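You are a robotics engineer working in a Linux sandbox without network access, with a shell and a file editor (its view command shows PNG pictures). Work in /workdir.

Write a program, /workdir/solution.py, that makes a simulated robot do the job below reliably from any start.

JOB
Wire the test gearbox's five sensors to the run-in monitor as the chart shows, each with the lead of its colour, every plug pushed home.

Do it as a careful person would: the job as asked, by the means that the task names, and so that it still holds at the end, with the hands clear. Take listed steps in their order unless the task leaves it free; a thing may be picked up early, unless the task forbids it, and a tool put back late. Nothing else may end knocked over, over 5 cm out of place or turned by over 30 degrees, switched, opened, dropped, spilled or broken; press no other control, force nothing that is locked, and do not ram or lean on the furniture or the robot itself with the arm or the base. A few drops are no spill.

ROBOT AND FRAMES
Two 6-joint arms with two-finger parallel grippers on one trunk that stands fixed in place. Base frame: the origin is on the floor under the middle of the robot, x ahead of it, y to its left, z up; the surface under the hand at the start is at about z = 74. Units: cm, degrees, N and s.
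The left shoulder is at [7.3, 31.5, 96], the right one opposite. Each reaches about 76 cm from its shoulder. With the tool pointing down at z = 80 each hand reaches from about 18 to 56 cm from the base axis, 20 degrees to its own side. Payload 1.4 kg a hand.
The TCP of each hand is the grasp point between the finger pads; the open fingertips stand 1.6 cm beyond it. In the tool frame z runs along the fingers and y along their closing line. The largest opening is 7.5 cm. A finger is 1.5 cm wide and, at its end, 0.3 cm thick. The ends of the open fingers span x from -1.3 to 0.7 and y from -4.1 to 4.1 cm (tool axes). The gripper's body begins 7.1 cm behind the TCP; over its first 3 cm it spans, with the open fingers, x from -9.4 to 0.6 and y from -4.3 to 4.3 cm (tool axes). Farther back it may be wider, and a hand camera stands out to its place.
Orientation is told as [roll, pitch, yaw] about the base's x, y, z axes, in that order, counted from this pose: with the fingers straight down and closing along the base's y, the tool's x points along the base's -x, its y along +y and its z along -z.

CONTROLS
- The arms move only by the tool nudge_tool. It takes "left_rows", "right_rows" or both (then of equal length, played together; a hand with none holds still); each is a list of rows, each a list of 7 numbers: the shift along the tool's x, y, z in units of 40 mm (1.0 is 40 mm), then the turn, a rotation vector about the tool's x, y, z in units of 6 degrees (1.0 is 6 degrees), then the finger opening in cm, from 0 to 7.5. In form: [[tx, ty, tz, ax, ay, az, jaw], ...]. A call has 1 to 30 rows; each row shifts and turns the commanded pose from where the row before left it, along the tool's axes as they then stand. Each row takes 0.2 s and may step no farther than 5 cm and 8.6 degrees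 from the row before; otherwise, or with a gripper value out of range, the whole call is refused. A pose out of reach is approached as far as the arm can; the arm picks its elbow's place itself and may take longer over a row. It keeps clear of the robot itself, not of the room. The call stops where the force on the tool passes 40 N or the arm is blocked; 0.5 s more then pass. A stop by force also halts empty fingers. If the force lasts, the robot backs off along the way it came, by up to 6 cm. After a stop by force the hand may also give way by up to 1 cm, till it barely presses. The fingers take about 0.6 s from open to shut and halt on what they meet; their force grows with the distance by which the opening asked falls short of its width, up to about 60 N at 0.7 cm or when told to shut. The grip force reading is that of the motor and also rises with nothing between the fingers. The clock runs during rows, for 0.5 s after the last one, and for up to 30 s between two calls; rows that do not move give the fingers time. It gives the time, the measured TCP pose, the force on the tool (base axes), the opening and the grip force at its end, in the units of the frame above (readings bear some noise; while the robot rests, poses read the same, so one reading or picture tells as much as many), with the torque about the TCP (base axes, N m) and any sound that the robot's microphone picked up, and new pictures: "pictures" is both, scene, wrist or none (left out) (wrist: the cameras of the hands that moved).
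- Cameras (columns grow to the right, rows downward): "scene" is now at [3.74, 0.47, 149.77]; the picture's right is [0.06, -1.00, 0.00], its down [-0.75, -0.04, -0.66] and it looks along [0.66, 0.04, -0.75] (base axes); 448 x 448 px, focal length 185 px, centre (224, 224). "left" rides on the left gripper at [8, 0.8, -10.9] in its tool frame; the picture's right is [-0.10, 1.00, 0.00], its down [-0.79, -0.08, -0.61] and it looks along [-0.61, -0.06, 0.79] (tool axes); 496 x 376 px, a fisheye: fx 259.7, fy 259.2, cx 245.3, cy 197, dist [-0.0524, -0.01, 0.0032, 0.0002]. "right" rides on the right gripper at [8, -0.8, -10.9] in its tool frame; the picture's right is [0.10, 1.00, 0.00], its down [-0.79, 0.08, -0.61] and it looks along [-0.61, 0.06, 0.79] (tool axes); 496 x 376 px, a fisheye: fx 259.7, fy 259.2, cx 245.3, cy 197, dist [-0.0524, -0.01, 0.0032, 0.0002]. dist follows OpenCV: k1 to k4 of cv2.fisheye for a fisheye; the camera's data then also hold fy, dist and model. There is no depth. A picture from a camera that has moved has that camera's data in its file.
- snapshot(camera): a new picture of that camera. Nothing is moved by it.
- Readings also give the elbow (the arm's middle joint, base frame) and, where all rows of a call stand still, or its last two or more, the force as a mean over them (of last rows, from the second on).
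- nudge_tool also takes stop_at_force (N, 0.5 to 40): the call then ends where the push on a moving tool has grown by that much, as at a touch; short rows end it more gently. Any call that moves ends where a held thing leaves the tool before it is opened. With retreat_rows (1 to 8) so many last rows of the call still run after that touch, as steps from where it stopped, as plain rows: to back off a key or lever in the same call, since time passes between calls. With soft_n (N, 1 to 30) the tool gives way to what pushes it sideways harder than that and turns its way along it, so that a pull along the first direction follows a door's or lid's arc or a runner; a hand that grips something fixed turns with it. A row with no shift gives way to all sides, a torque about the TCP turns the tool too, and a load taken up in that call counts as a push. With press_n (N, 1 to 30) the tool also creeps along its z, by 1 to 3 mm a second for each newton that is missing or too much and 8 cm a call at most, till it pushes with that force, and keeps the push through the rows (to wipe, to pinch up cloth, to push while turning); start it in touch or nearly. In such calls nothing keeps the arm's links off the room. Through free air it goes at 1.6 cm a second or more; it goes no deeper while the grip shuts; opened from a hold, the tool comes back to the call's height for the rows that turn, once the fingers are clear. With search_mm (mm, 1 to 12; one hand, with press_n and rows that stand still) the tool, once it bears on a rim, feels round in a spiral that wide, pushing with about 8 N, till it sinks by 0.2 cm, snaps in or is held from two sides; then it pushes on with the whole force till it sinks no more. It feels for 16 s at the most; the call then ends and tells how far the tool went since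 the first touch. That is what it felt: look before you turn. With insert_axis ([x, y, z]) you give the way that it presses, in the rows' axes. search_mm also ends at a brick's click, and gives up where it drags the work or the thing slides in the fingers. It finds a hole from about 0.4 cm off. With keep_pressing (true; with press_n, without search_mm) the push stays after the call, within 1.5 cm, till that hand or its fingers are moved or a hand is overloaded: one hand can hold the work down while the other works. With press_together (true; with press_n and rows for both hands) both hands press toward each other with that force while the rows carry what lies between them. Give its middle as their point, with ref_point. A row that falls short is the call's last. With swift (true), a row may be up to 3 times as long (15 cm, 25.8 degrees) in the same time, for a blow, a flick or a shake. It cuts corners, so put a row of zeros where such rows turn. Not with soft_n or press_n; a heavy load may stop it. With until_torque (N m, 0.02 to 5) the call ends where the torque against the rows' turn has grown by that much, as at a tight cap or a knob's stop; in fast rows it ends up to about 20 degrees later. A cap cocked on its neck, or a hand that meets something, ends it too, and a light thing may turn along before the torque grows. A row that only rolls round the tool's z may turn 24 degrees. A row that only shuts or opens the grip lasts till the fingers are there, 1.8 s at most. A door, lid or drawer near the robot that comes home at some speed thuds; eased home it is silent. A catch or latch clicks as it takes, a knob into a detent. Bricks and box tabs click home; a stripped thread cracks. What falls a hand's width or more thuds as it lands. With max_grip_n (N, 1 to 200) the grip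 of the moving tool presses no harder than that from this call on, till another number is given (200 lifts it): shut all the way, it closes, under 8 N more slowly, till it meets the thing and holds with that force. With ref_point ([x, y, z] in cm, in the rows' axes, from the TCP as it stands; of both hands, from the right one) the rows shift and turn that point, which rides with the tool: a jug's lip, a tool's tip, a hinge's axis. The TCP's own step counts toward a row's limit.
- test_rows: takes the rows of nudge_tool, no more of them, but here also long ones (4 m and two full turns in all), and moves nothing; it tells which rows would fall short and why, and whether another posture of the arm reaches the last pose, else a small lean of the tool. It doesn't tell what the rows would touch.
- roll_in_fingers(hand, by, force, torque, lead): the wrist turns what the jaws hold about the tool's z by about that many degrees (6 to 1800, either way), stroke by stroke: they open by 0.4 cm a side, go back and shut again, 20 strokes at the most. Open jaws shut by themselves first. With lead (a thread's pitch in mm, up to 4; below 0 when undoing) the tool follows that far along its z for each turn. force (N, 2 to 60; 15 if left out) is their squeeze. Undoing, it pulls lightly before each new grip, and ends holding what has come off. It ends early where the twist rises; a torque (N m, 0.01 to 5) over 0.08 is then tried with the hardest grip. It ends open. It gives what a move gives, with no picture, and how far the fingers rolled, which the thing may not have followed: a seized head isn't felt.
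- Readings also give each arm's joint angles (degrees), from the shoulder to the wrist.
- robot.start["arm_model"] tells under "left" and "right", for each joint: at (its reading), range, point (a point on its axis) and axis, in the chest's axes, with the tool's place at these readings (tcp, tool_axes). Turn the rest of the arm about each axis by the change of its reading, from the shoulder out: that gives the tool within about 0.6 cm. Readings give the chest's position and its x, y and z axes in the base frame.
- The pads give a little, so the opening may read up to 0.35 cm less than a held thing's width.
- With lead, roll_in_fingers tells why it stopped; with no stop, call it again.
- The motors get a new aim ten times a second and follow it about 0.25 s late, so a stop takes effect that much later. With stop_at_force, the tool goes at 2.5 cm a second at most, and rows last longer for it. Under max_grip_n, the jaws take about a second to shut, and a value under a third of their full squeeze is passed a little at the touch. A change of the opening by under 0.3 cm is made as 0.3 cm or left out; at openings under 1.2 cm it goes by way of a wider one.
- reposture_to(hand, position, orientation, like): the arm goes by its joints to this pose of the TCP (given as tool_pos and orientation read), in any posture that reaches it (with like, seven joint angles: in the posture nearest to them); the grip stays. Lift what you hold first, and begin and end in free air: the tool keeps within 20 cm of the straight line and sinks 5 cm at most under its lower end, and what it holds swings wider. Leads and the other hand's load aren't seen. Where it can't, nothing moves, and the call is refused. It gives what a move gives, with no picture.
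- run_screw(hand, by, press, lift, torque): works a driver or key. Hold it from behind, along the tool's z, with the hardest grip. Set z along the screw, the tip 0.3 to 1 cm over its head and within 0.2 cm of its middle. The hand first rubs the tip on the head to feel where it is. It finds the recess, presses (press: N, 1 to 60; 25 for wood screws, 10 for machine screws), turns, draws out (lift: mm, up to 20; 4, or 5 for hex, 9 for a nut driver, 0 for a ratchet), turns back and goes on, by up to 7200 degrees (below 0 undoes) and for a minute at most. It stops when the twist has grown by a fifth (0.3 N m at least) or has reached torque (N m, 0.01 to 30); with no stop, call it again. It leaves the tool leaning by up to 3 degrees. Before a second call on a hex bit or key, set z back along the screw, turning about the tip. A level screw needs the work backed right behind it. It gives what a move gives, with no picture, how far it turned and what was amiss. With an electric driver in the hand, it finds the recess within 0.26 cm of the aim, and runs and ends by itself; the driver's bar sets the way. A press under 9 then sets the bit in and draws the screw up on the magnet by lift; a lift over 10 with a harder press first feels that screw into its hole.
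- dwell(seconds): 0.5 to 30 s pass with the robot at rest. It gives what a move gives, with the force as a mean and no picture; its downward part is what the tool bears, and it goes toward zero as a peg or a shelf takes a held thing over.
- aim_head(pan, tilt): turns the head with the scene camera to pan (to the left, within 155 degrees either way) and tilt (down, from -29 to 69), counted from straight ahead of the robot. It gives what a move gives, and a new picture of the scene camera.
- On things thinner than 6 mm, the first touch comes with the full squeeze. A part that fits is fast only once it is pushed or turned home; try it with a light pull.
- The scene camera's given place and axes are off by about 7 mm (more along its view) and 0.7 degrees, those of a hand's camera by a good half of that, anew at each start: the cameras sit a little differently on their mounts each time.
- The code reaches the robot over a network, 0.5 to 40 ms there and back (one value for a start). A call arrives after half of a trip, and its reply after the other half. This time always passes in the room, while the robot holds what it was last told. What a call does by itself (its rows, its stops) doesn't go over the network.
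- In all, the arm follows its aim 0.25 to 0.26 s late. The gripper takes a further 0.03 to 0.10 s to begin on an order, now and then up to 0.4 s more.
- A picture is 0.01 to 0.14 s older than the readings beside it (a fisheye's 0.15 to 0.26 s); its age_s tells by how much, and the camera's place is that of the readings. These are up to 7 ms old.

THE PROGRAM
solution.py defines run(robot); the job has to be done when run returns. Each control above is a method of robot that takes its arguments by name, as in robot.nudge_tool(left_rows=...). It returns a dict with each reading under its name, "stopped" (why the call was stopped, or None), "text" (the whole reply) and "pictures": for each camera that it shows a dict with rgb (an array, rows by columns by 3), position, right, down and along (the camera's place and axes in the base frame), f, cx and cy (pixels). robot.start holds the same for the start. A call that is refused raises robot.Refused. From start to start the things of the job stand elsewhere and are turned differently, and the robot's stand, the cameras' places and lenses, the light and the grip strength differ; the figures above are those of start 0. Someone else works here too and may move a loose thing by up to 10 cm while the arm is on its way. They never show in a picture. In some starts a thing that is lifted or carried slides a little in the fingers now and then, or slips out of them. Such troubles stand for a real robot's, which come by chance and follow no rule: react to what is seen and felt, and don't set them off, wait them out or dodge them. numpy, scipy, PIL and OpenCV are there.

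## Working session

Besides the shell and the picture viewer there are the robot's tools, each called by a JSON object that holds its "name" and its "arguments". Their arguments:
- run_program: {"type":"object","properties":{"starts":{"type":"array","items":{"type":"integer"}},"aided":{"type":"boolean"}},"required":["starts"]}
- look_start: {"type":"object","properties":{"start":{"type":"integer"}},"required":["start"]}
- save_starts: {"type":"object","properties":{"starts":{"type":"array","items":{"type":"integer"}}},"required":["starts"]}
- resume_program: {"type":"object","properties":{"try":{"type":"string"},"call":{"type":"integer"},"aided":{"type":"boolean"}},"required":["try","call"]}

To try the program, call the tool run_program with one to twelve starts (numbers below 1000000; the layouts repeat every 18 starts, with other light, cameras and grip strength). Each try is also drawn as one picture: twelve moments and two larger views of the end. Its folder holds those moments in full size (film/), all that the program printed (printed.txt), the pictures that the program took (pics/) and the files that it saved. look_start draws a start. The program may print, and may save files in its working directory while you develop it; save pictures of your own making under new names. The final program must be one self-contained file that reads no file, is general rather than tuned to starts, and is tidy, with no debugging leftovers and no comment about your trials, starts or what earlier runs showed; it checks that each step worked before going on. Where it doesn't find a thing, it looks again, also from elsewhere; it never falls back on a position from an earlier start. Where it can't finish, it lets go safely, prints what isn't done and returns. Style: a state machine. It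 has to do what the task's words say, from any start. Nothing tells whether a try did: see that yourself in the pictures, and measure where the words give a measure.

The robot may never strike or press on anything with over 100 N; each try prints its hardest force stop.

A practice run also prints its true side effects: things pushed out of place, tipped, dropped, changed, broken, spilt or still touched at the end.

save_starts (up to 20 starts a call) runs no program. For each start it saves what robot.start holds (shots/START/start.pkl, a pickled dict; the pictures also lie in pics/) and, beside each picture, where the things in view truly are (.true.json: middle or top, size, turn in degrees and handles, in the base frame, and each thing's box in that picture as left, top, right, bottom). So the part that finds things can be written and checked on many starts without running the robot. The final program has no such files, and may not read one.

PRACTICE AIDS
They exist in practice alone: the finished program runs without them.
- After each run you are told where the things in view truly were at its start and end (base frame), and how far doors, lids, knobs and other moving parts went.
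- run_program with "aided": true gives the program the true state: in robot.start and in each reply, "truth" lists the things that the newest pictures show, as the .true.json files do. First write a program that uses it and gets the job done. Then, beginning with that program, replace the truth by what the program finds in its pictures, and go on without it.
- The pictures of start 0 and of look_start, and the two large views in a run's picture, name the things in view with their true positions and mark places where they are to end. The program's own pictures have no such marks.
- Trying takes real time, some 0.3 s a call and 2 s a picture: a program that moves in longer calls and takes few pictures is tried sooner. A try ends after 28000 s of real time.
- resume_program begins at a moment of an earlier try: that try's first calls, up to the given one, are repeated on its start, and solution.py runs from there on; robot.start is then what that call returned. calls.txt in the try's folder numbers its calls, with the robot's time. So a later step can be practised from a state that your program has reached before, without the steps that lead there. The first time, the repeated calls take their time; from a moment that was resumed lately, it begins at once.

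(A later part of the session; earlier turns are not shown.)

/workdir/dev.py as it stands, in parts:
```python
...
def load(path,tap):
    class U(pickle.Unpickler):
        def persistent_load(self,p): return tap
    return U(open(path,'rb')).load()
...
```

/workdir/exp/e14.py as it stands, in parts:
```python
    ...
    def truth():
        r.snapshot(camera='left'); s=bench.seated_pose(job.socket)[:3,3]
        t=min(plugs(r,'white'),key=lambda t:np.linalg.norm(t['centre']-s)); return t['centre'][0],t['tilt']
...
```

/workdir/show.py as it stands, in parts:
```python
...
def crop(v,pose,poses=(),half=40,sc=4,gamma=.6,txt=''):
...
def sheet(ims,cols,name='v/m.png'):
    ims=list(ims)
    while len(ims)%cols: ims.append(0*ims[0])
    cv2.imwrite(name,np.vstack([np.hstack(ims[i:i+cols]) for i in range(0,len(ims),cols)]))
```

```bash
cd /workdir; cat src/e_bench.py; cat exp/drive.py; cat dev.py
```

```text
# ---------------------------------------------------------------- what lies where, and where the hand fits

GRIP_TILT = 45.0
GRIP_Z = BENCH_Z + 1.6
YAW_RANGE = 85.0


def outline_points(corners, count=5):
    pairs = np.array(list(itertools.combinations(np.asarray(corners, float), 2)))
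    shares = np.linspace(0, 1, count)[:, None, None]
    return (pairs[:, 0] * shares + pairs[:, 1] * (1 - shares)).reshape(-1, 3)


HAND_POINTS = np.vstack([
    outline_points([*box_points([0.5, -2.2, 1.55], [0.6, 2.2, 1.55]), *box_points([-9.4, -4.3, -7.1], [0.6, 4.3, -7.1])]),
    outline_points(box_points([-9.4, -5.0, -10.1], [0.6, 5.0, -7.1])),
    outline_points(box_points([-7.8, -3.5, -22.0], [-0.8, 3.5, -10.1])),
    box_points([6.7, -2.1, -12.2], [9.3, 2.1, -9.6])])


def grip_pose(plug, forward, mismatch=0.0):
    """The tool's pose on a lying plug, with the pin away from the hand (forward) or toward it."""
    yaw = heading_of(plug) + mismatch + (0.0 if forward else 180.0)
    position = plug[:3, 3] - rot([0, 0, yaw]) @ [0.75 if forward else 0.2, 0, 0] + [0, 0, GRIP_Z - PLUG_Z]
    return tool_pose(position, GRIP_TILT, yaw)


def hover_pose(grip):
    return shifted(grip, np.array([0, 0, 7.0]) + 2.0 * np.r_[grip[:2, 0], 0])


def hang_pose(arm, place, forward, lower=0.0):
    """The tool's pose when the far plug of the lead that it holds dangles over `place`, or `lower` cm below that."""
    height = (70.0 if forward else 63.0) - lower
    tilt = np.interp(height, [25.0, 45.0, 63.0, 71.0], [45.0, 68.0, 100.0, 118.0])
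    offset = rot([0, 0, arm.bearing(place)]) @ [1.5 if forward else -6.0, 0, 0]
    return arm.facing([place[0] + offset[0], place[1] + offset[1], BENCH_Z + height], tilt)


HELD_FORWARD = inverse(grip_pose(np.eye(4), True))


class Bench:
    """The loose plugs as last seen, the filled sockets, and a map of the leads on the bench."""

    CELL = 0.5

    def __init__(self, calibration):
        self.calibration = calibration
        self.loose = {colour: [] for colour in COLOURS}
        self.filled = {}
        width, height = ((BENCH_HIGH - BENCH_LOW) / self.CELL).astype(int)
        self.cells = grid([*BENCH_LOW, 0.4], [self.CELL, 0, 0], [0, self.CELL, 0], width, height)
        self.leads = {colour: np.zeros((height, width), np.float32) for colour in COLOURS}

    @property
    def stand(self):
        return self.calibration.stand()

    def local(self, point):
        return apply(inverse(self.stand), point)

    def empty_sockets(self):
        return [socket for socket in range(10) if socket not in self.filled]

    def seated_pose(self, socket, depth=0.0, roll=0.0):
        """A plug in line with a socket, `depth` cm beyond home."""
        return self.stand @ frame([depth - PLUG_COLLAR, SOCKET_Y[socket], SOCKET_HEIGHT], rot([roll, 0, 0]))

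    def solids(self):
        plugs = [box_points([-4.5, SOCKET_Y[socket] - 0.9, 4.1], [0, SOCKET_Y[socket] + 0.9, 5.9])
                 for socket in self.filled]
        return [MONITOR, SENSOR_ROW, GEARBOX, *plugs]

    def clearance(self, tool):
        """The distance between the hand and the nearest solid thing."""
        points = apply(inverse(self.stand) @ tool, HAND_POINTS)
        return min(np.maximum(box.min(0) - points, points - box.max(0)).max(1).min() for box in [WALL, *self.solids()])

    def note(self, sight, colours):
        """Take in what a view shows of the leads; gives the loose plugs of these colours that it shows."""
        for box in self.solids():
            sight.hide(apply(self.stand, box))
        points = apply(self.stand, self.cells)
        rays = points - sight.view.pose[:3, 3]
        distance = np.linalg.norm(rays, axis=-1)
        near = (distance < 42.0) & (-rays[..., 2] > 0.45 * distance)
        for colour in COLOURS:
            own, shown = sight.from_above(points, colour)
            self.leads[colour] = np.where(near & (shown > 0.8), own, self.leads[colour])
        return {colour: [pose for fit, _, pose in sight.plugs(colour, self.stand) if fit > 0.58][:2]
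                for colour in colours}

    def clutter(self, colour, pose, along, across):
        """The area (square cm) of other leads within a soft-edged patch round a pose."""
        others = sum(self.leads[other] for other in COLOURS if other != colour)
        local = apply(inverse(pose) @ self.stand, self.cells[others > 0.05])
        weight = np.exp(-(local[:, 0] / along) ** 4 - (local[:, 1] / across) ** 2)
        return (weight * others[others > 0.05]).sum() * self.CELL ** 2

    def plan_grip(self, arm, plug, forward, most=24.0):
        """The tool's pose for taking a plug and how much it is turned against the plug; None if there is none."""
        for mismatch in sorted(np.arange(-most, most + 1, 6.0), key=abs):
            grip = grip_pose(plug, forward, mismatch)
            if abs(wrap(heading_of(grip) + 180.0 - arm.bearing(grip[:3, 3]))) > YAW_RANGE + 15.0:
                continue
            poses = grip, hover_pose(grip)
            if min(map(self.clearance, poses)) > 0.3 and arm.reaches(*poses):
                return grip, abs(mismatch)
        return None

    def plan_roll(self, arm, socket):
        """How far a plug is to be rolled for the arm to push it into a socket; None if it is out of reach."""
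        for roll in -arm.side * np.array([0.0, 10.0, 20.0, 30.0]):
            if arm.reaches(*[self.seated_pose(socket, depth, roll) @ inverse(HELD_FORWARD) for depth in (1.5, -7.0)],
                           margin=4.0):
                return roll
        return None

    def spots(self, colour):
        """Places for a loose plug whose lead runs along the stand's front, each with a cost for what is in the way."""
        for x, y, way in itertools.product((-10.0, -7.0, -3.0, 1.0, 5.0), np.arange(-48.0, 57.0, 2.0), (1.0, -1.0)):
            beside = y > 44.0 + max(x, 0.0) if way > 0 else y < -34.0 - max(x, 0.0)
            if x > -10.0 and not beside:
                continue
            spot = self.stand @ level_pose([x, y, PLUG_HALF[2]], np.degrees(np.arctan2(22.0 * way, x + 13.0)))
            cost = 0.5 * self.clutter(colour, spot @ frame([-1.5, 0, 0]), 7.5, 4.5)
            cost += 0.4 * (x == -10.0) + max(0.0, y - 52.0, -44.0 - y) / 3.0
            cost += sum(3.0 * np.exp(-((way * (y - SOCKET_Y[socket]) + 5.0) / 13.0) ** 4) for socket in self.filled)
            yield cost, spot, way

    def stretch(self, spot, y):
        """The length of lead between a spot and a place in front of the stand."""
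        x, spot_y = self.local(spot[:3, 3])[:2]
        return abs(spot_y - y) + 0.5 * (x + 10.0)

    def plan_laying(self, colour, carrier, errands):
        """Where to lay a dangling plug.

        Each errand names an arm that could take it from there, and the socket that the carrier goes on
        to, or None.  Gives the cost, the plug's pose and the socket; None if there is no such place.
        """
        options = []
        for (cost, spot, way), (taker, socket) in itertools.product(self.spots(colour), errands):
            spare = YAW_RANGE - abs(wrap(heading_of(spot) - taker.bearing(spot[:3, 3])))
            if socket is not None:
                end = SOCKET_Y[socket]
            else:
                end = self.local([0, carrier.side * (-16.0 if way == carrier.side else 46.0), 0])[1]
            if spare > 0.0 and way * (self.local(spot[:3, 3])[1] - end) > 0.0:
                length = self.stretch(spot, end)
                cost += (max(0.0, 45.0 - spare) / 15.0) ** 2 + (max(0.0, 41.0 - length) / 8.0) ** 2
                options.append((cost + (socket is not None) * (max(0.0, length - 46.0) / 3.0) ** 2, spot, socket, taker))
        for cost, spot, socket, taker in sorted(options, key=lambda option: option[0])[:150]:
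            if (carrier.reaches(*[hang_pose(carrier, apply(spot, [5.0, 0, 0]), forward) for forward in (True, False)])
                    and all(self.plan_grip(taker, shifted(spot, offset), True, 0.0)
                            for offset in ([2.0, 0, 0], 3.0 * spot[:3, 0]))):
                return cost, spot, socket
        return None

    def plan_placing(self, colour, carrier, forward, takers, socket):
        """Where to set down by hand the free plug of a lead that is seated in `socket`; None if there is no place."""
        options = []
        for cost, spot, way in self.spots(colour):
            length = self.stretch(spot, SOCKET_Y[socket])
            if way * (self.local(spot[:3, 3])[1] - SOCKET_Y[socket]) > 0.0 and length < 50.0:
                for turn, taker in itertools.product(np.arange(-45.0, 46.0, 7.5), takers):
                    plug = spot @ frame(axes=rot([0, 0, turn]))
                    spare = YAW_RANGE - abs(wrap(heading_of(plug) - taker.bearing(plug[:3, 3])))
                    own = abs(wrap(heading_of(plug) + 180.0 * (not forward) - carrier.bearing(plug[:3, 3])))
                    if spare > -15.0 and own < YAW_RANGE + 15.0:
                        options.append((cost + (turn / 30.0) ** 2 + (max(0.0, 30.0 - spare) / 20.0) ** 2
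                                        + (max(0.0, 40.0 - length) / 10.0) ** 2, plug, taker))
        for _, plug, taker in sorted(options, key=lambda option: option[0])[:300]:
            if self.plan_grip(carrier, plug, forward, 0.0) and self.plan_grip(taker, plug, True, 6.0):
                return plug
        return None
from core import *
import core
from dev import *
def fmt(o):
    if isinstance(o,np.ndarray) and o.shape==(4,4): return f'<{o[0,3]:.1f},{o[1,3]:.1f},{o[2,3]:.2f},{heading_of(o):.0f}>'
    if isinstance(o,dict): return '{'+' '.join(f'{k}:{fmt(v)}' for k,v in o.items() if not(isinstance(v,list) and not v))+'}'
    if isinstance(o,(list,tuple)): return '['+','.join(fmt(v) for v in o)+']'
    if isinstance(o,(float,np.floating)): return f'{o:.2f}'
    return str(o)
FILM=os.path.exists('/workdir/FILM')
LOG=[None]
def log(self,*w):
    r=self.robot; s=f'{r.n} '+' '.join(fmt(x) for x in w)
    if FILM and w[0] in('over spot','laid','set down','released'): r.snapshot(camera='scene')
    if r.truth and self.colour and w[0] in ('over spot','laid','set down','released','aim','low'):
        s+='  T '+' '.join(f"{t['centre']}/{t['yaw']-90:.0f}/{t.get('tilt')}" for t in plugs(r,self.colour))
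    print(s,file=LOG[0],flush=True)
Job.log=log
def drive(robot,ck=None,until=None):
    import builtins
    LOG[0]=open('dev.txt','w')
    def both(*a,**k):
        builtins.print(r.n,*a,**k); builtins.print(r.n,'!!',*a,file=LOG[0],flush=True)
    core.print=both
    if ck: r=Tap(robot,int(os.path.basename(ck)[:4])); job=load('/workdir/runs/'+ck,r)
    else:
        r=Tap(robot); job=Job(r)
        if FILM: r.aim_head(pan=0,tilt=55)
    t0=time.time()
    while job.state and not (until and until(job)):
        save(r,job,job.state); job.step()
    print('END',job.state,len(job.bench.filled),job.efforts,r.n,'calls',int(time.time()-t0),'s')
"""Development harness: logs calls, saves checkpoints."""
import pickle, copyreg, io, os, cv2, numpy as np, time, sys
np.set_printoptions(precision=2,suppress=True,linewidth=200)
def pack(r):
    if not isinstance(r,dict) or not r.get('pictures'): return r
    r=dict(r); r['pictures']={k:dict(p,rgb=cv2.imencode('.png',p['rgb'])[1].tobytes()) for k,p in r['pictures'].items()}
    return r
def unpack(r):
    if not isinstance(r,dict) or not r.get('pictures'): return r
    r=dict(r); r['pictures']={k:dict(p,rgb=cv2.imdecode(np.frombuffer(p['rgb'],np.uint8),1)) for k,p in r['pictures'].items()}
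    return r
class Tap:
    def __init__(self,robot,n=0):
        self._r=robot; self.n=n; self.start=robot.start; self.Refused=robot.Refused; self.truth=robot.start.get('truth')
        self._f=open('log.pkl','wb'); pickle.dump((n,'start',{},pack(robot.start)),self._f)
    def __getattr__(self,name):
        if name.startswith('_'): raise AttributeError(name)
        f=getattr(self._r,name)
        def call(**kw):
            self.n+=1
            try: r=f(**kw)
            except self.Refused as e:
                pickle.dump((self.n,name,kw,str(e)),self._f); self._f.flush(); raise
            if r.get('truth'): self.truth=r['truth']
            pickle.dump((self.n,name,kw,pack(r)),self._f); self._f.flush()
            return r
        return call
class Refused(Exception): pass
class Replay:
    """Feeds logged replies."""
    Refused=Refused
    def __init__(self,folder,n=0):
        self.log={e[0]:e for e in read_log(folder)}; self.n=n; self.start=unpack(self.log[min(self.log)][3]); self.truth=None
    def __getattr__(self,name):
        if name.startswith('_'): raise AttributeError(name)
        def call(**kw):
            self.n+=1
            if self.n not in self.log: raise EOFError
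            n,nm,k,r=self.log[self.n]
            if nm!=name: raise EOFError(f'call {n}: logged {nm}, asked {name}')
            if isinstance(r,str): raise Refused(r)
            if r.get('truth'): self.truth=r['truth']
            return unpack(r)
        return call
def read_log(folder):
    out=[]
    with open(os.path.join(folder,'log.pkl'),'rb') as f:
        while True:
            try: out.append(pickle.load(f))
            except Exception: return out
class _P(pickle.Pickler):
    def persistent_id(self,o): return 'robot' if isinstance(o,(Tap,Replay)) else None
def save(tap,state,name=''):
    os.makedirs('ck',exist_ok=True)
    with open(f'ck/{tap.n:04d}{"_"+name if name else ""}.pkl','wb') as f: _P(f).dump(state)
def load(path,tap):
    class U(pickle.Unpickler):
        def persistent_load(self,p): return tap
    return U(open(path,'rb')).load()
def plugs(tap,colour):
    out=[]
    for t in tap.truth or []:
        if t['name']==colour+' plug': out.append(t)
    return out
def show(tag,a,goal=None):
    t=a.tool(); s=f'{a.robot.n} {tag} pos {t[:3,3]} w {a.width} F {a.force}'
    from core import rotvec
    if goal is not None: s+=f' err {t[:3,3]-goal[:3,3]} {rotvec(t[:3,:3]@goal[:3,:3].T)}'
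    print(s)
def tr(tap,colour): print('   ',[(t['centre'],t['yaw']-90,t.get('tilt')) for t in plugs(tap,colour)])
def notes(a): return [l for l in a.reply['text'].split('\n') if not l.startswith(('left','right','time','chest','head','stops so'))]
```

```bash
cd /workdir; cat src/g_job.py
```

```text
# ---------------------------------------------------------------- the job

MOUTH = PLUG_COLLAR - PLUG_TIP
PATIENCE = 14


class Job:
    """A state machine: each state is a method that does one step, checks it and names the next state."""

    def __init__(self, robot):
        self.robot = robot
        self.calibration = Calibration()
        self.arms = [Arm(robot, hand, self.calibration) for hand in HANDS]
        self.bench = Bench(self.calibration)
        self.chart = {}
        self.efforts = dict.fromkeys((*COLOURS, None), 0)
        self.colour = None
        self.socket = None
        self.placings = 0
        self.pushes = 0
        self.inspections = 0
        self.state = "read_chart"

    def step(self):
        try:
            self.state = getattr(self, self.state)()
        except (Setback, self.robot.Refused) as trouble:
            print(f"{self.colour or 'setting up'}, {self.state}: {trouble}")
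            self.efforts[self.colour] += 1
            self.state = "recover"

    def log(self, *words):
        pass

    # -- helpers

    def use(self, arm):
        """Make this arm the working one, with the other out of its way."""
        if arm is not self.arm:
            self.rest()
        self.arm = arm

    def travel(self, goal, jaw=None, step=4.0):
        """Take the hand to a pose by the lowest way that keeps clear of everything."""
        arm, clearance = self.arm, self.bench.clearance
        tool = arm.tool()
        least = min(1.5, clearance(tool) - 0.3, clearance(goal) - 0.3)
        for height, back in ((10.0, 0.0), (10.0, 5.0), (16.0, 2.0), (24.0, 0.0), (24.0, 8.0), (7.0, 2.0)):
            vias = [shifted(pose, [-back, 0, max(0.0, BENCH_Z + height - pose[2, 3])]) for pose in (tool, goal)]
            vias = [via for via, end in zip(vias, (tool, goal)) if separation(via, end)[0] > 1.0 and arm.reaches(via)]
            path = arm.route([*vias, goal], step)
            if all(clearance(arm.chain.forward(angles)) > least for angles in path):
                return arm.follow(path, jaw)
        raise Setback("no clear way for the hand")

    def rest(self):
        self.travel(self.arm.facing([27.0, self.arm.side * 44.0, BENCH_Z + 22.0], 20.0))

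    def survey(self, x, y, colours):
        """Look down at a stretch of the bench; gives the plugs of these colours that are seen."""
        arm, place = self.arm, apply(self.bench.stand, [x, y, 17.0])
        for pose in (tool_pose(place, 10.0), tool_pose(place, 20.0), arm.facing(place, 30.0), arm.facing(place, 40.0)):
            if arm.reaches(pose) and self.bench.clearance(pose) > 0.5:
                self.travel(pose, jaw=1.5)
                found = self.bench.note(Sight(arm.look()), colours)
                self.log("survey", y, found)
                return found
        return {colour: [] for colour in colours}

    def merge(self, colour, plugs):
        old = [p for p in self.bench.loose[colour] if all(separation(p, q)[0] > 2.2 for q in plugs)]
        self.bench.loose[colour] = (plugs + old)[:2]

    def open_sockets(self, colour):
        return [socket for socket in self.chart[colour] if socket not in self.bench.filled]

    def seated_socket(self):
        return next(socket for socket in self.chart[self.colour] if socket in self.bench.filled)

    def wirers(self, sockets):
        """The arms that reach all of these sockets."""
        return [arm for arm in self.arms if all(self.bench.plan_roll(arm, socket) is not None for socket in sockets)]

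    def errands(self, colour):
        """For a lead with both ends loose: who could take the second plug, with the socket for the first."""
        first, second = self.chart[colour]
        return [(taker, socket) for socket, other in ((first, second), (second, first))
                for taker in self.wirers([other])]

    def nearest_wirer(self, socket):
        return min(self.wirers([socket]), key=lambda arm: -arm.side * (SOCKET_Y[socket] - 4.0))

    def depth(self):
        """How far the held plug is beyond home."""
        return (inverse(self.bench.seated_pose(self.socket)) @ self.arm.tool() @ self.held)[0, 3]

    def in_line(self, depth):
        """The tool's pose with the held plug in line with its socket."""
        return shifted(self.bench.seated_pose(self.socket, depth, self.roll), self.offset) @ inverse(self.held)

    def press(self, depths, forces):
        """Go through these depths in line with the socket, pushing with these forces."""
        arm, path, loads = self.arm, [], []
        angles, axis = arm.angles(), self.bench.stand[:3, 0]
        for depth, force in zip(depths, forces):
            angles = arm.chain.solve(self.in_line(depth), angles, exact=False)
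            path.append(angles)
            loads.append(arm.strain(angles, self.held[:3, 3], force * axis))
        arm.follow(path, loads=loads)

    def seat_depth(self, sight, socket, colour):
        """How far beyond home a view shows the plug in a socket; None if it shows no such plug."""
        home = self.bench.seated_pose(socket)
        plug, share = fit_outline([sight], colour, lambda v: home @ frame(v[:3], rot([v[3], 0, 0])),
                                  [0.8, 0.2, 0.02, 20.0])
        self.log("seat", socket, (inverse(home) @ plug)[:3, 3], share)
        return (inverse(home) @ plug)[0, 3] if share > 0.55 else None

    def over_socket(self, socket, roll):
        return shifted(self.bench.seated_pose(socket, 0.0, roll) @ inverse(HELD_FORWARD), [-2.0, 0, 8.0])

    # -- states

    def read_chart(self):
        self.chart = {"yellow": (0, 7), "red": (1, 6), "blue": (2, 8), "green": (3, 5), "white": (4, 9)}
        self.calibration.values[-3:] = [48.5, 0, 0]
        for arm in self.arms:
            arm.take_over(tool_pose([33.0, arm.side * 38.0, 93.0], 20.0))
        return "calibrate"

    def calibrate(self):
        for arm in self.arms:
            self.arm, seen = arm, 0
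            for x, y, z, tilt, yaw in ((38, 16, 87, 55, 0), (40, 2, 84, 55, 0), (38, 20, 88, 55, -40),
                                       (36, 8, 88, 50, 20), (40, 26, 84, 55, 0)):
                arm.move(tool_pose([x, arm.side * y, z], tilt, arm.side * yaw))
                least = 7 if not seen and arm is self.arms[0] else 3
                seen += bool(register(arm, arm.look(), 1.0 if seen else 4.5, least))
            for y in (22.0, 12.0, 30.0):
                arm.move(tool_pose([34.0, arm.side * y, 84.0]))
                if register_fingers(arm, arm.look()):
                    break
            self.log("calibrated", arm.hand, seen, y, self.calibration.values[-3:])
            for y in ((34.0, 52.0) if arm.side > 0 else (-24.0, -42.0)):
                for colour, plugs in self.survey(-14.0, y, COLOURS).items():
                    self.merge(colour, plugs)
            self.rest()
        return "choose_lead"

    def choose_lead(self):
        """Next comes a lead that has to change hands, else the one with the best place to lay it out."""
        options = []
        for colour in COLOURS:
            sockets, plugs = self.open_sockets(colour), self.bench.loose[colour]
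            if sockets and self.efforts[colour] < PATIENCE:
                wirers = self.wirers(sockets)
                arm = min(wirers, key=lambda arm: -arm.side * sum(plug[1, 3] for plug in plugs))
                plan = self.bench.plan_laying(colour, arm, [(arm, socket) for socket in sockets])
                passes = bool(plugs) and plugs[0][1, 3] * arm.side < -10.0
                options.append(((plan[0] if plan else 50.0) - 100.0 * passes + 20.0 * (not plugs)
                                + 200.0 * (self.efforts[colour] >= PATIENCE // 2), colour))
        if not options:
            return "inspect"
        self.colour, self.placings = min(options)[1], 0
        self.log("lead", self.colour, options)
        return "find_plug"

    def find_plug(self):
        """Look for the lead's loose plugs, first where they should be, and choose one and a grip for it."""
        colour, bench = self.colour, self.bench
        sockets = self.open_sockets(colour)
        if not sockets or self.efforts[colour] >= PATIENCE:
            return "choose_lead"
        wirers = self.wirers(sockets)
        expected = [plug[:3, 3] for plug in bench.loose[colour]]
        likely = [bench.local(place)[1] for place in expected] or [SOCKET_Y[sockets[0]]]
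        places = [(-14.0, np.clip(y + 5.0 * np.sign(20.0 - abs(y)) * np.sign(y), -44.0, 52.0)) for y in likely[:1]]
        places += sorted([(-14.0, y) for y in np.arange(-44.0, 53.0, 16.0)] + [(0.0, 46.0), (0.0, 56.0), (0.0, -36.0), (0.0, -46.0)],
                         key=lambda place: abs(place[1] - likely[0]) + 1.5 * place[0])
        bench.loose[colour] = []
        for x, y in places:
            self.use(self.arm if y * self.arm.side > -14.0 else self.arms[self.arm.side > 0])
            self.merge(colour, self.survey(x, y, [colour])[colour])
            options = []
            for plug, arm, forward in itertools.product(bench.loose[colour], self.arms, (True, False)):
                plan = bench.plan_grip(arm, plug, forward)
                if plan:
                    cost = plan[1] / 12.0 + bench.clutter(colour, plug, 2.5, 2.0) + 2.0 * (arm is not self.arm)
                    cost += max(0.0, 3.0 - bench.clearance(plan[0])) / 2.0
                    options.append((cost + 10.0 * (not forward or arm not in wirers), plug, arm, forward))
            if options:
                _, self.plug, arm, self.forward = min(options, key=lambda option: option[0])
                self.ready = self.forward and arm in wirers
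                others = [plug[:3, 3] for plug in bench.loose[colour] if plug is not self.plug]
                others += sorted(expected, key=lambda place: -np.linalg.norm(place - self.plug[:3, 3]))
                self.partner = (others + [self.plug[:3, 3]])[0]
                if len(sockets) == 1 and not self.ready and self.placings >= 2:
                    break
                self.use(arm)
                return "take_plug"
            if len(sockets) == 1 and bench.loose[colour]:
                break
        if len(sockets) == 1:
            self.socket = self.seated_socket()
            self.efforts[colour] += 1
            return "unplug"
        self.efforts[colour] += PATIENCE // 2
        return "choose_lead"

    def take_plug(self):
        arm, colour, plug = self.arm, self.colour, self.plug
        self.bench.loose[colour] = [plug, frame(self.partner)]
        for _ in range(3):
            plan = self.bench.plan_grip(arm, plug, self.forward, 30.0)
            if plan is None:
                raise Setback("the plug cannot be gripped as it lies")
            self.travel(hover_pose(plan[0]), jaw=3.4 + 0.03 * plan[1])
            above = Sight(arm.look())
            fit, _, seen = above.plug_near(colour, plug[:3, 3], heading_of(plug) + np.arange(-24, 25, 12), 2.0)
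            self.log("hover", seen, fit, plan[1])
            if fit < 0.45:
                raise Setback("the plug is no longer where it was seen")
            distance, angle = separation(seen, plug)
            plug = seen
            if distance < 1.5 and angle < 15.0:
                break
        plan = self.bench.plan_grip(arm, plug, self.forward, 30.0)
        if plan is None:
            raise Setback("the plug cannot be gripped as it lies")
        grip = plan[0]
        arm.move(shifted(grip, [0, 0, 2.5]), shifted(grip, [0, 0, 0.7]), step=1.5)
        plug, share = fit_outline([above, Sight(arm.look())], colour,
                                  lambda v: plug @ frame(v[:3], rot([0, 0, v[3]])), [0.4, 0.3, 0.3, 3.0])
        self.log("low", plug, share)
        if share < 0.45:
            raise Setback("the plug is not between the fingers")
        grip = grip_pose(plug, self.forward, wrap(heading_of(grip) - heading_of(grip_pose(plug, self.forward))))
        arm.move(grip)
        arm.settle(grip, slack=(0.15, 0.15, 0.08), lean=2.5, tries=3)
        tool = arm.tool()
        if not arm.shut():
            arm.release(3.4)
            raise Setback("the fingers did not get the plug alone")
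        lean = np.degrees(np.arcsin((tool @ HELD_FORWARD)[2, 0]))
        self.held = frame(apply(inverse(tool), plug[:3, 3]) * [1, 0, 1], rot([0, lean, 0]) @ HELD_FORWARD[:3, :3])
        self.log("gripped", arm.width, tool[:3, 3] - grip[:3, 3], self.forward, self.ready)
        if len(self.open_sockets(colour)) == 2:
            return "lay_out"
        self.socket = self.open_sockets(colour)[0]
        return "aim" if self.ready else "put_down"

    def lay_out(self):
        """Lift the lead till its other plug dangles, and lay that where it can be gripped forward."""
        arm, colour, forward, bench = self.arm, self.colour, self.forward, self.bench
        if self.ready:
            errands = self.errands(colour)
        else:
            errands = [(taker, None) for taker in self.wirers(self.chart[colour])]
            self.efforts[colour] += 1
        plan = bench.plan_laying(colour, arm, errands)
        if plan is None:
            raise Setback("no place to lay the lead out")
        _, spot, self.socket = plan
        self.log("spot", spot, self.socket, plan[0])
        tool = arm.tool()
        over = np.array([np.clip(self.partner[0], 39.0, 46.0), arm.side * np.clip(arm.side * self.partner[1], 2.0, 54.0), 0])
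        while not arm.reaches(hang_pose(arm, over, forward)):
            over += 0.2 * (np.array([40.0, arm.side * 30.0, 0]) - over)
        between = (over + tool[:3, 3]) / 2
        bench.loose[colour] = [frame(over), spot]
        bench.leads[colour][:] = 0.0
        self.travel(arm.facing([*between[:2], BENCH_Z + 36.0], 55.0))
        arm.move(hang_pose(arm, over, forward))
        self.log("hung")
        bench.loose[colour].reverse()
        arm.move(hang_pose(arm, apply(spot, [5.0, 0, 0]), forward), step=2.0)
        self.log("over spot")
        arm.move(*[hang_pose(arm, apply(spot, [-along, 0, 0]), forward, lower)
                   for along, lower in ((-4.0, 4.0), (1.0, 9.0), (8.0, 15.0), (20.0, 27.0))], step=2.5)
        self.log("laid")
        self.placings = 0
        if self.ready:
            return "aim"
        way = np.sign(spot[1, 0])
        self.set_down(spot[1, 3] - way * 48.0, way * 90.0 + 180.0 * forward)
        return "find_plug"

    def set_down(self, y, yaw):
        """Set the held plug down in front of the stand, as near to this y and yaw as there is room."""
        arm = self.arm
        y = arm.side * np.clip(arm.side * y, -16.0, 48.0)
        for shift, share in itertools.product((0.0, 6.0, 12.0), (1.0, 0.7, 0.4, 0.0)):
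            place = np.array([self.bench.stand[0, 3] - 11.0, y + shift * np.sign(arm.side * 25.0 - y), BENCH_Z + 3.5])
            pose = arm.facing(place, GRIP_TILT, share * np.clip(wrap(yaw - arm.bearing(place)), -70.0, 70.0))
            if arm.reaches(pose, hover_pose(pose)) and self.bench.clearance(pose) > 0.5:
                self.travel(pose, step=3.0)
                arm.release(4.0)
                self.bench.loose[self.colour][1:] = [pose]
                self.log("set down")
                return
        raise Setback("no place to set the plug down")

    def put_down(self):
        """Set the held plug down so that it can be gripped afresh."""
        arm, colour = self.arm, self.colour
        self.placings += 1
        self.efforts[colour] += 1
        sockets, plug = self.open_sockets(colour), None
        if len(sockets) == 1:
            plug = self.bench.plan_placing(colour, arm, self.forward, self.wirers(sockets), self.seated_socket())
        self.log("placing", plug)
        if plug is None:
            self.set_down(arm.tool()[1, 3], 0.0)
            return "find_plug"
        pose = shifted(grip_pose(plug, self.forward), [0, 0, 0.4])
        self.travel(hover_pose(pose), step=3.0)
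        arm.move(pose, step=2.0)
        arm.release(3.4)
        self.bench.loose[colour] = [plug]
        self.log("set down")
        return "find_plug"

    def aim(self):
        """Bring the pin before its socket, and see the hole and how the plug sits in the fingers."""
        arm, bench = self.arm, self.bench
        self.roll, self.offset, self.misses, self.pushes = bench.plan_roll(arm, self.socket), np.zeros(3), 0, 0
        self.travel(bench.seated_pose(self.socket, -7.0, self.roll) @ frame([0, 0, -1.6]) @ inverse(HELD_FORWARD), step=3.0)
        view = arm.look()
        holes = register(arm, view, 1.0, 1, bench.empty_sockets())
        expected = arm.tool() @ self.held
        plug, share = fit_outline([Sight(view)], self.colour, lambda v: expected @ frame(v[:3], rot([0, v[3], 0])),
                                  [0.15, 0.1, 0.3, 6.0])
        change = inverse(expected) @ plug
        self.log("aim", holes, arm.width, share, change[:3, 3], rotvec(change[:3, :3])[1], expected @ frame([1.6, 0, 0]))
        return "enter"

    def enter(self):
        """Feel the pin into its hole."""
        arm = self.arm
        pose, tip = self.in_line(MOUTH - 0.6), apply(self.held, [PLUG_TIP, 0, 0])
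        arm.move(pose, step=1.5)
        arm.settle(pose, tip, slack=(0.3, 0.07, 0.07), lean=1.5)
        self.log("before", apply(arm.tool(), tip) - apply(pose, tip))
        self.press(MOUTH + np.linspace(-0.3, 1.2, 6), [0, 1, 3, 5, 7, 8])
        stray = np.linalg.norm((apply(arm.tool(), tip) - apply(pose, tip))[1:])
        self.log("entered", self.depth() - MOUTH, apply(arm.tool(), tip) - apply(pose, tip), arm.force)
        if self.depth() - MOUTH > 0.75 and stray < 0.9:
            return "push"
        self.press([MOUTH, MOUTH - 0.5, MOUTH - 1.0], [3, 0, 0])
        offsets = [(0, 0.3), (0, -0.3), (0.3, 0), (-0.3, 0), (0, 0.6), (0, -0.6)]
        if self.misses == len(offsets):
            arm.move(self.in_line(MOUTH - 3.0))
            raise Setback("the pin does not find its hole")
        self.offset = np.array([0, *offsets[self.misses]])
        self.misses += 1
        return "enter"

    def push(self):
        """Push the plug home, let go and see that it is there."""
        arm, bench, socket = self.arm, self.bench, self.socket
        force = min(30.0 + 3.0 * self.pushes, 36.0)
        self.pushes += 1
        try:
            self.press(np.interp(range(16), [0, 6], [self.depth(), 0.0]),
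                       np.interp(range(16), [0, 6, 10, 15], [10.0, force, force, 0.0]))
        except Setback as trouble:
            print(f"{self.colour}, push: {trouble}")
        self.log("pushed", self.depth(), arm.force)
        arm.release()
        bench.filled[socket] = self.colour
        arm.move(shifted(arm.tool(), [-0.5, 0, 2.5]), self.over_socket(socket, self.roll), step=2.0)
        view = arm.look()
        holes = register(arm, view, 1.0, 1, bench.empty_sockets())
        self.seen_depth = self.seat_depth(Sight(view), socket, self.colour)
        self.log("released", holes, self.seen_depth)
        if self.seen_depth is None:
            del bench.filled[socket]
            bench.loose[self.colour].insert(0, bench.seated_pose(socket))
            raise Setback("the plug is not in its socket")
        if self.seen_depth < -0.35 and self.pushes < 3:
            return "push_again"
        return "find_plug"

    def grip_seated(self):
        self.use(self.nearest_wirer(self.socket))
        arm = self.arm
        self.roll, self.offset, self.held = self.bench.plan_roll(arm, self.socket), np.zeros(3), HELD_FORWARD
        self.forward = self.ready = True
        self.travel(self.over_socket(self.socket, self.roll), jaw=3.2)
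        view = arm.look()
        register(arm, view, 1.0, 1, self.bench.empty_sockets())
        depth = self.seat_depth(Sight(view), self.socket, self.colour)
        if depth is None:
            del self.bench.filled[self.socket]
            raise Setback("the plug is not in its socket")
        grip = self.in_line(depth)
        arm.move(shifted(grip, [-0.3, 0, 2.5]), grip, step=1.5)
        arm.settle(grip, slack=(0.15, 0.1, 0.1), tries=3)
        if not arm.shut():
            arm.release()
            raise Setback("the fingers did not get the plug")

    def push_again(self):
        self.grip_seated()
        return "push"

    def unplug(self):
        """Draw the seated plug out again, to lay the lead out anew."""
        self.grip_seated()
        self.press(np.interp(range(12), [0, 11], [0.0, MOUTH - 2.0]), np.interp(range(12), [0, 3, 6], [-5.0, -15.0, 0.0]))
        self.log("unplugged", self.depth())
        del self.bench.filled[self.socket]
        self.partner = ([plug[:3, 3] for plug in self.bench.loose[self.colour]] + [self.arm.tool()[:3, 3]])[0]
        return "lay_out"

    def recover(self):
        """After a setback: get the hand clear and its command in step, and take up the lead again."""
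        arm = self.arm
        if self.efforts[self.colour] > 2 * PATIENCE or self.colour is None:
            return None
        if arm.holding:
            return "put_down"
        arm.release(3.4)
        lifted = shifted(arm.tool(), [-1.0, 0, max(0.0, BENCH_Z + 12.0 - arm.tool()[2, 3])])
        if arm.reaches(lifted):
            arm.move(lifted)
        arm.take_over(arm.reading)
        return "find_plug"

    def inspect(self):
        self.rest()
        return None
```

```bash
cd /workdir; cat harvest.py show.py exp/e14.py solution.py; ls runs data; cat an5.py
```

```text
# harvest.py RUN... : replays states offline and stores the locals at each log point -> data/RUN.pkl
import sys,glob,pickle,os,copy
sys.path[:0]=['/workdir','/workdir/exp']
from core import *
import core
from dev import *
os.makedirs('data',exist_ok=True)
for run in sys.argv[1:]:
    R=Replay(f'runs/{run}'); out=[]; views=[]
    look=Arm.look
    def spy(self):
        v=look(self); v.n=R.n; v.truth=R.truth; views.append(v); return v
    Arm.look=spy
    def log(self,*w):
        if w[0] in('low','aim','seat','hover','survey'):
            L=sys._getframe(1).f_locals
            out.append(dict(tag=w[0],n=R.n,colour=self.colour,views=views[-2:],words=w[1:],tool=self.arm.tool(),hand=self.arm.hand,forward=getattr(self,'forward',None),
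               held=getattr(self,'held',None),stand=self.bench.stand,socket=self.socket,seen=L.get('seen'),width=self.arm.width,roll=getattr(self,'roll',0),truth=plugs(R,self.colour or '')))
    Job.log=log; core.print=lambda *a:None
    for ck in sorted(glob.glob(f'runs/{run}/ck/*.pkl')):
        if not any(k in ck for k in('take_plug','aim','push')): continue
        R.n=int(os.path.basename(ck)[:4]); job=load(ck,R)
        try: job.step()
        except EOFError as e: print(ck,e)
    Arm.look=look
    pickle.dump(out,open(f'data/{run}.pkl','wb')); print(run,len(out))
import sys,pickle
from core import *
def crop(v,pose,poses=(),half=40,sc=4,gamma=.6,txt=''):
    c=v.project(pose[:3,3]); c=np.round(c)
    im=cv2.getRectSubPix(v.rgb,(2*half+1,2*half+1),tuple(map(float,c))); im=(255*(im/255.)**gamma).astype(np.uint8)
    im=cv2.resize(im,None,fx=sc,fy=sc,interpolation=cv2.INTER_CUBIC)
    for p,col in poses:
        for part in (BODY,RELIEF,PIN):
            px=(v.project(apply(p,part))-c+half+.5)*sc-.5
            cv2.polylines(im,[cv2.convexHull(np.round(px*16).astype(np.int32))],True,col,1,cv2.LINE_AA,4)
    im=np.ascontiguousarray(im[::-1,::-1,::-1]); cv2.putText(im,txt,(3,14),0,.5,(0,255,255)); return im
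def sheet(ims,cols,name='v/m.png'):
    ims=list(ims)
    while len(ims)%cols: ims.append(0*ims[0])
    cv2.imwrite(name,np.vstack([np.hstack(ims[i:i+cols]) for i in range(0,len(ims),cols)]))
from drive import *
def run(robot):
    r=Tap(robot,332); job=load('/workdir/runs/022_start0/ck/0332_push.pkl',r); arm=job.arm; bench=job.bench
    def truth():
        r.snapshot(camera='left'); s=bench.seated_pose(job.socket)[:3,3]
        t=min(plugs(r,'white'),key=lambda t:np.linalg.norm(t['centre']-s)); return t['centre'][0],t['tilt']
    def press(depths,forces,rolls=None,pitch=0,yaw=0):
        path,loads=[],[]; angles,axis=arm.angles(),bench.stand[:3,0]
        for i,(d,f) in enumerate(zip(depths,forces)):
            pose=shifted(bench.seated_pose(job.socket,d,job.roll+(0 if rolls is None else rolls[i])),job.offset)@frame(axes=rot([0,pitch,yaw]))@inverse(job.held)
            angles=arm.chain.solve(pose,angles,exact=False); path.append(angles); loads.append(arm.strain(angles,job.held[:3,3],f*axis))
        try: arm.follow(path,loads=loads); return ''
        except Setback as e: return str(e)[11:60]
    IDEAL=inverse(shifted(grip_pose(np.eye(4),True),[-0.35,0,0]))
    def regrip(d):
        arm.release(2.2); job.held=IDEAL; job.offset=np.zeros(3); g=job.in_line(d); arm.move(g); arm.settle(g,slack=(.15,.1,.1),lean=1.0,tries=3); arm.shut()
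    def pull():
        s=press(np.interp(range(10),[0,6],[job.depth(),-1.4]),np.interp(range(10),[0,3,6,9],[-5,-14,-10,0]))
        print('   pull',s,round(job.depth(),2),truth())
    s=press(np.interp(range(8),[0,3],[job.depth(),-1.2]),[8,12,15,15,15,10,4,0]); print('bite',s,round(job.depth(),2),truth())
    regrip(-1.2); print('regripped',truth(),arm.width)
    for name,twist,pitch in (('plain',0,0),('twist',6,0),('plain+3',0,3),('twist+3',6,3)):
        for F in (8,12,16,20,24,28):
            n=12; d0=job.depth()
            s=press(np.interp(range(n),[0,3,9,11],[d0,d0+.6,d0+.6,d0+.3]),np.interp(range(n),[0,3,8,11],[F/3,F,F,0]),twist*np.array([0,.5,1,0,-1,-1,0,1,1,0,0,0]),pitch)
            t=truth(); print(name,F,s,round(job.depth(),2),t)
            if t[0]>=47.9: break
        pull()
import sys
sys.path[:0]=['/workdir','/workdir/exp']
from e14 import run
data:
022_start0.pkl

runs:
002_start1
003_start0
004_start0
005_start0
006_start0
006_start12
006_start4
007_start0
008_start0
009_start0
010_start0
011_start0
012_start0
013_start0
014_start0
015_start0
016_start0
017_start0
018_start0
019_start0
019_start2
020_start2
021_start0
022_start0
023_start0
import sys; sys.path.insert(0,'/workdir')
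from show import *
np.set_printoptions(precision=2,suppress=True,linewidth=200)
D=pickle.load(open(f'data/{sys.argv[1]}.pkl','rb'))
for d in D:
    if d['tag']=='hover' and d['words'][1]>.62:
        s=d['seen']; v=d['views'][-1]
        T=[t for t in v.truth if t['name']==d['colour']+' plug']
        t=min(T,key=lambda t:np.linalg.norm(t['centre']-s[:3,3]))
        if t['tilt']!=90 or t['centre'][2]>74.8: continue
        c=np.array(t['centre'])-1.6*s[:3,0]; c[2]=74.75
        ray=c-v.pose[:3,3]; ray/=np.linalg.norm(ray); lat=np.cross([0,0,1],ray); lat/=np.linalg.norm(lat); up=np.cross(ray,lat)
        e=s[:3,3]-c; sh=np.array([7.3,31.5 if d['hand']=='left' else -31.5,96]); w=apply(d['tool'],[-4.3,0,-17])
        print(d['n'],d['hand'],c[:2],'yaw',round(wrap(heading_of(d['tool'])+180)),'reach',round(np.linalg.norm((w-sh)[:2])),'err',e[:2],'lat,up',round(e@lat,2),round(e@up,2))
```

```bash
cd /workdir; cat > v1.py <<'E'
import sys; sys.path.insert(0,'/workdir')
from show import *
np.set_printoptions(precision=2,suppress=True,linewidth=200)
D=pickle.load(open(f'data/022_start0.pkl','rb'))
from collections import Counter
print(Counter(d['tag'] for d in D))
ims=[]
for d in D:
    if d['tag']=='low':
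        p=d['words'][0]
        ims.append(crop(d['views'][-1],p,[],half=55,sc=3,txt=f"{d['n']} {d['colour']} {d['forward']}"))
sheet(ims[:20],5)
print(D[0]['views'][-1].truth[:6])
E
python v1.py
```

```text
Counter({'hover': 51, 'low': 35, 'seat': 21, 'aim': 9})
[{'name': 'yellow lead', 'centre': [55.6, -32.2, 74.3], 'corners': [[66.3, -37.1, 74.2], [67.4, -32.1, 74.2], [41.5, -28.1, 74.7], [42.3, -32.8, 74.7]], 'top_z': 74.7}, {'name': 'yellow plug', 'centre': [37.6, -28.8, 74.7], 'size': [1.5, 1.5, 6.0], 'yaw': -81.0, 'tilt': 90, 'foot_top_z': [74.0, 75.5]}, {'name': 'yellow plug', 'centre': [38.4, -33.5, 74.7], 'size': [1.5, 1.5, 6.0], 'yaw': -81.0, 'tilt': 90, 'foot_top_z': [74.0, 75.5]}, {'name': 'red lead', 'centre': [65.4, 47.9, 74.3], 'corners': [[77.1, 45.2, 74.2], [77.5, 49.3, 74.2], [51.8, 51.3, 74.7], [51.4, 46.5, 74.7]], 'top_z': 74.7}, {'name': 'red plug', 'centre': [47.8, 51.6, 74.7], 'size': [1.5, 1.5, 6.0], 'yaw': -94.0, 'tilt': 90, 'foot_top_z': [74.0, 75.5]}, {'name': 'red plug', 'centre': [47.4, 46.8, 74.7], 'size': [1.5, 1.5, 6.0], 'yaw': -94.0, 'tilt': 90, 'foot_top_z': [74.0, 75.5]}]
```

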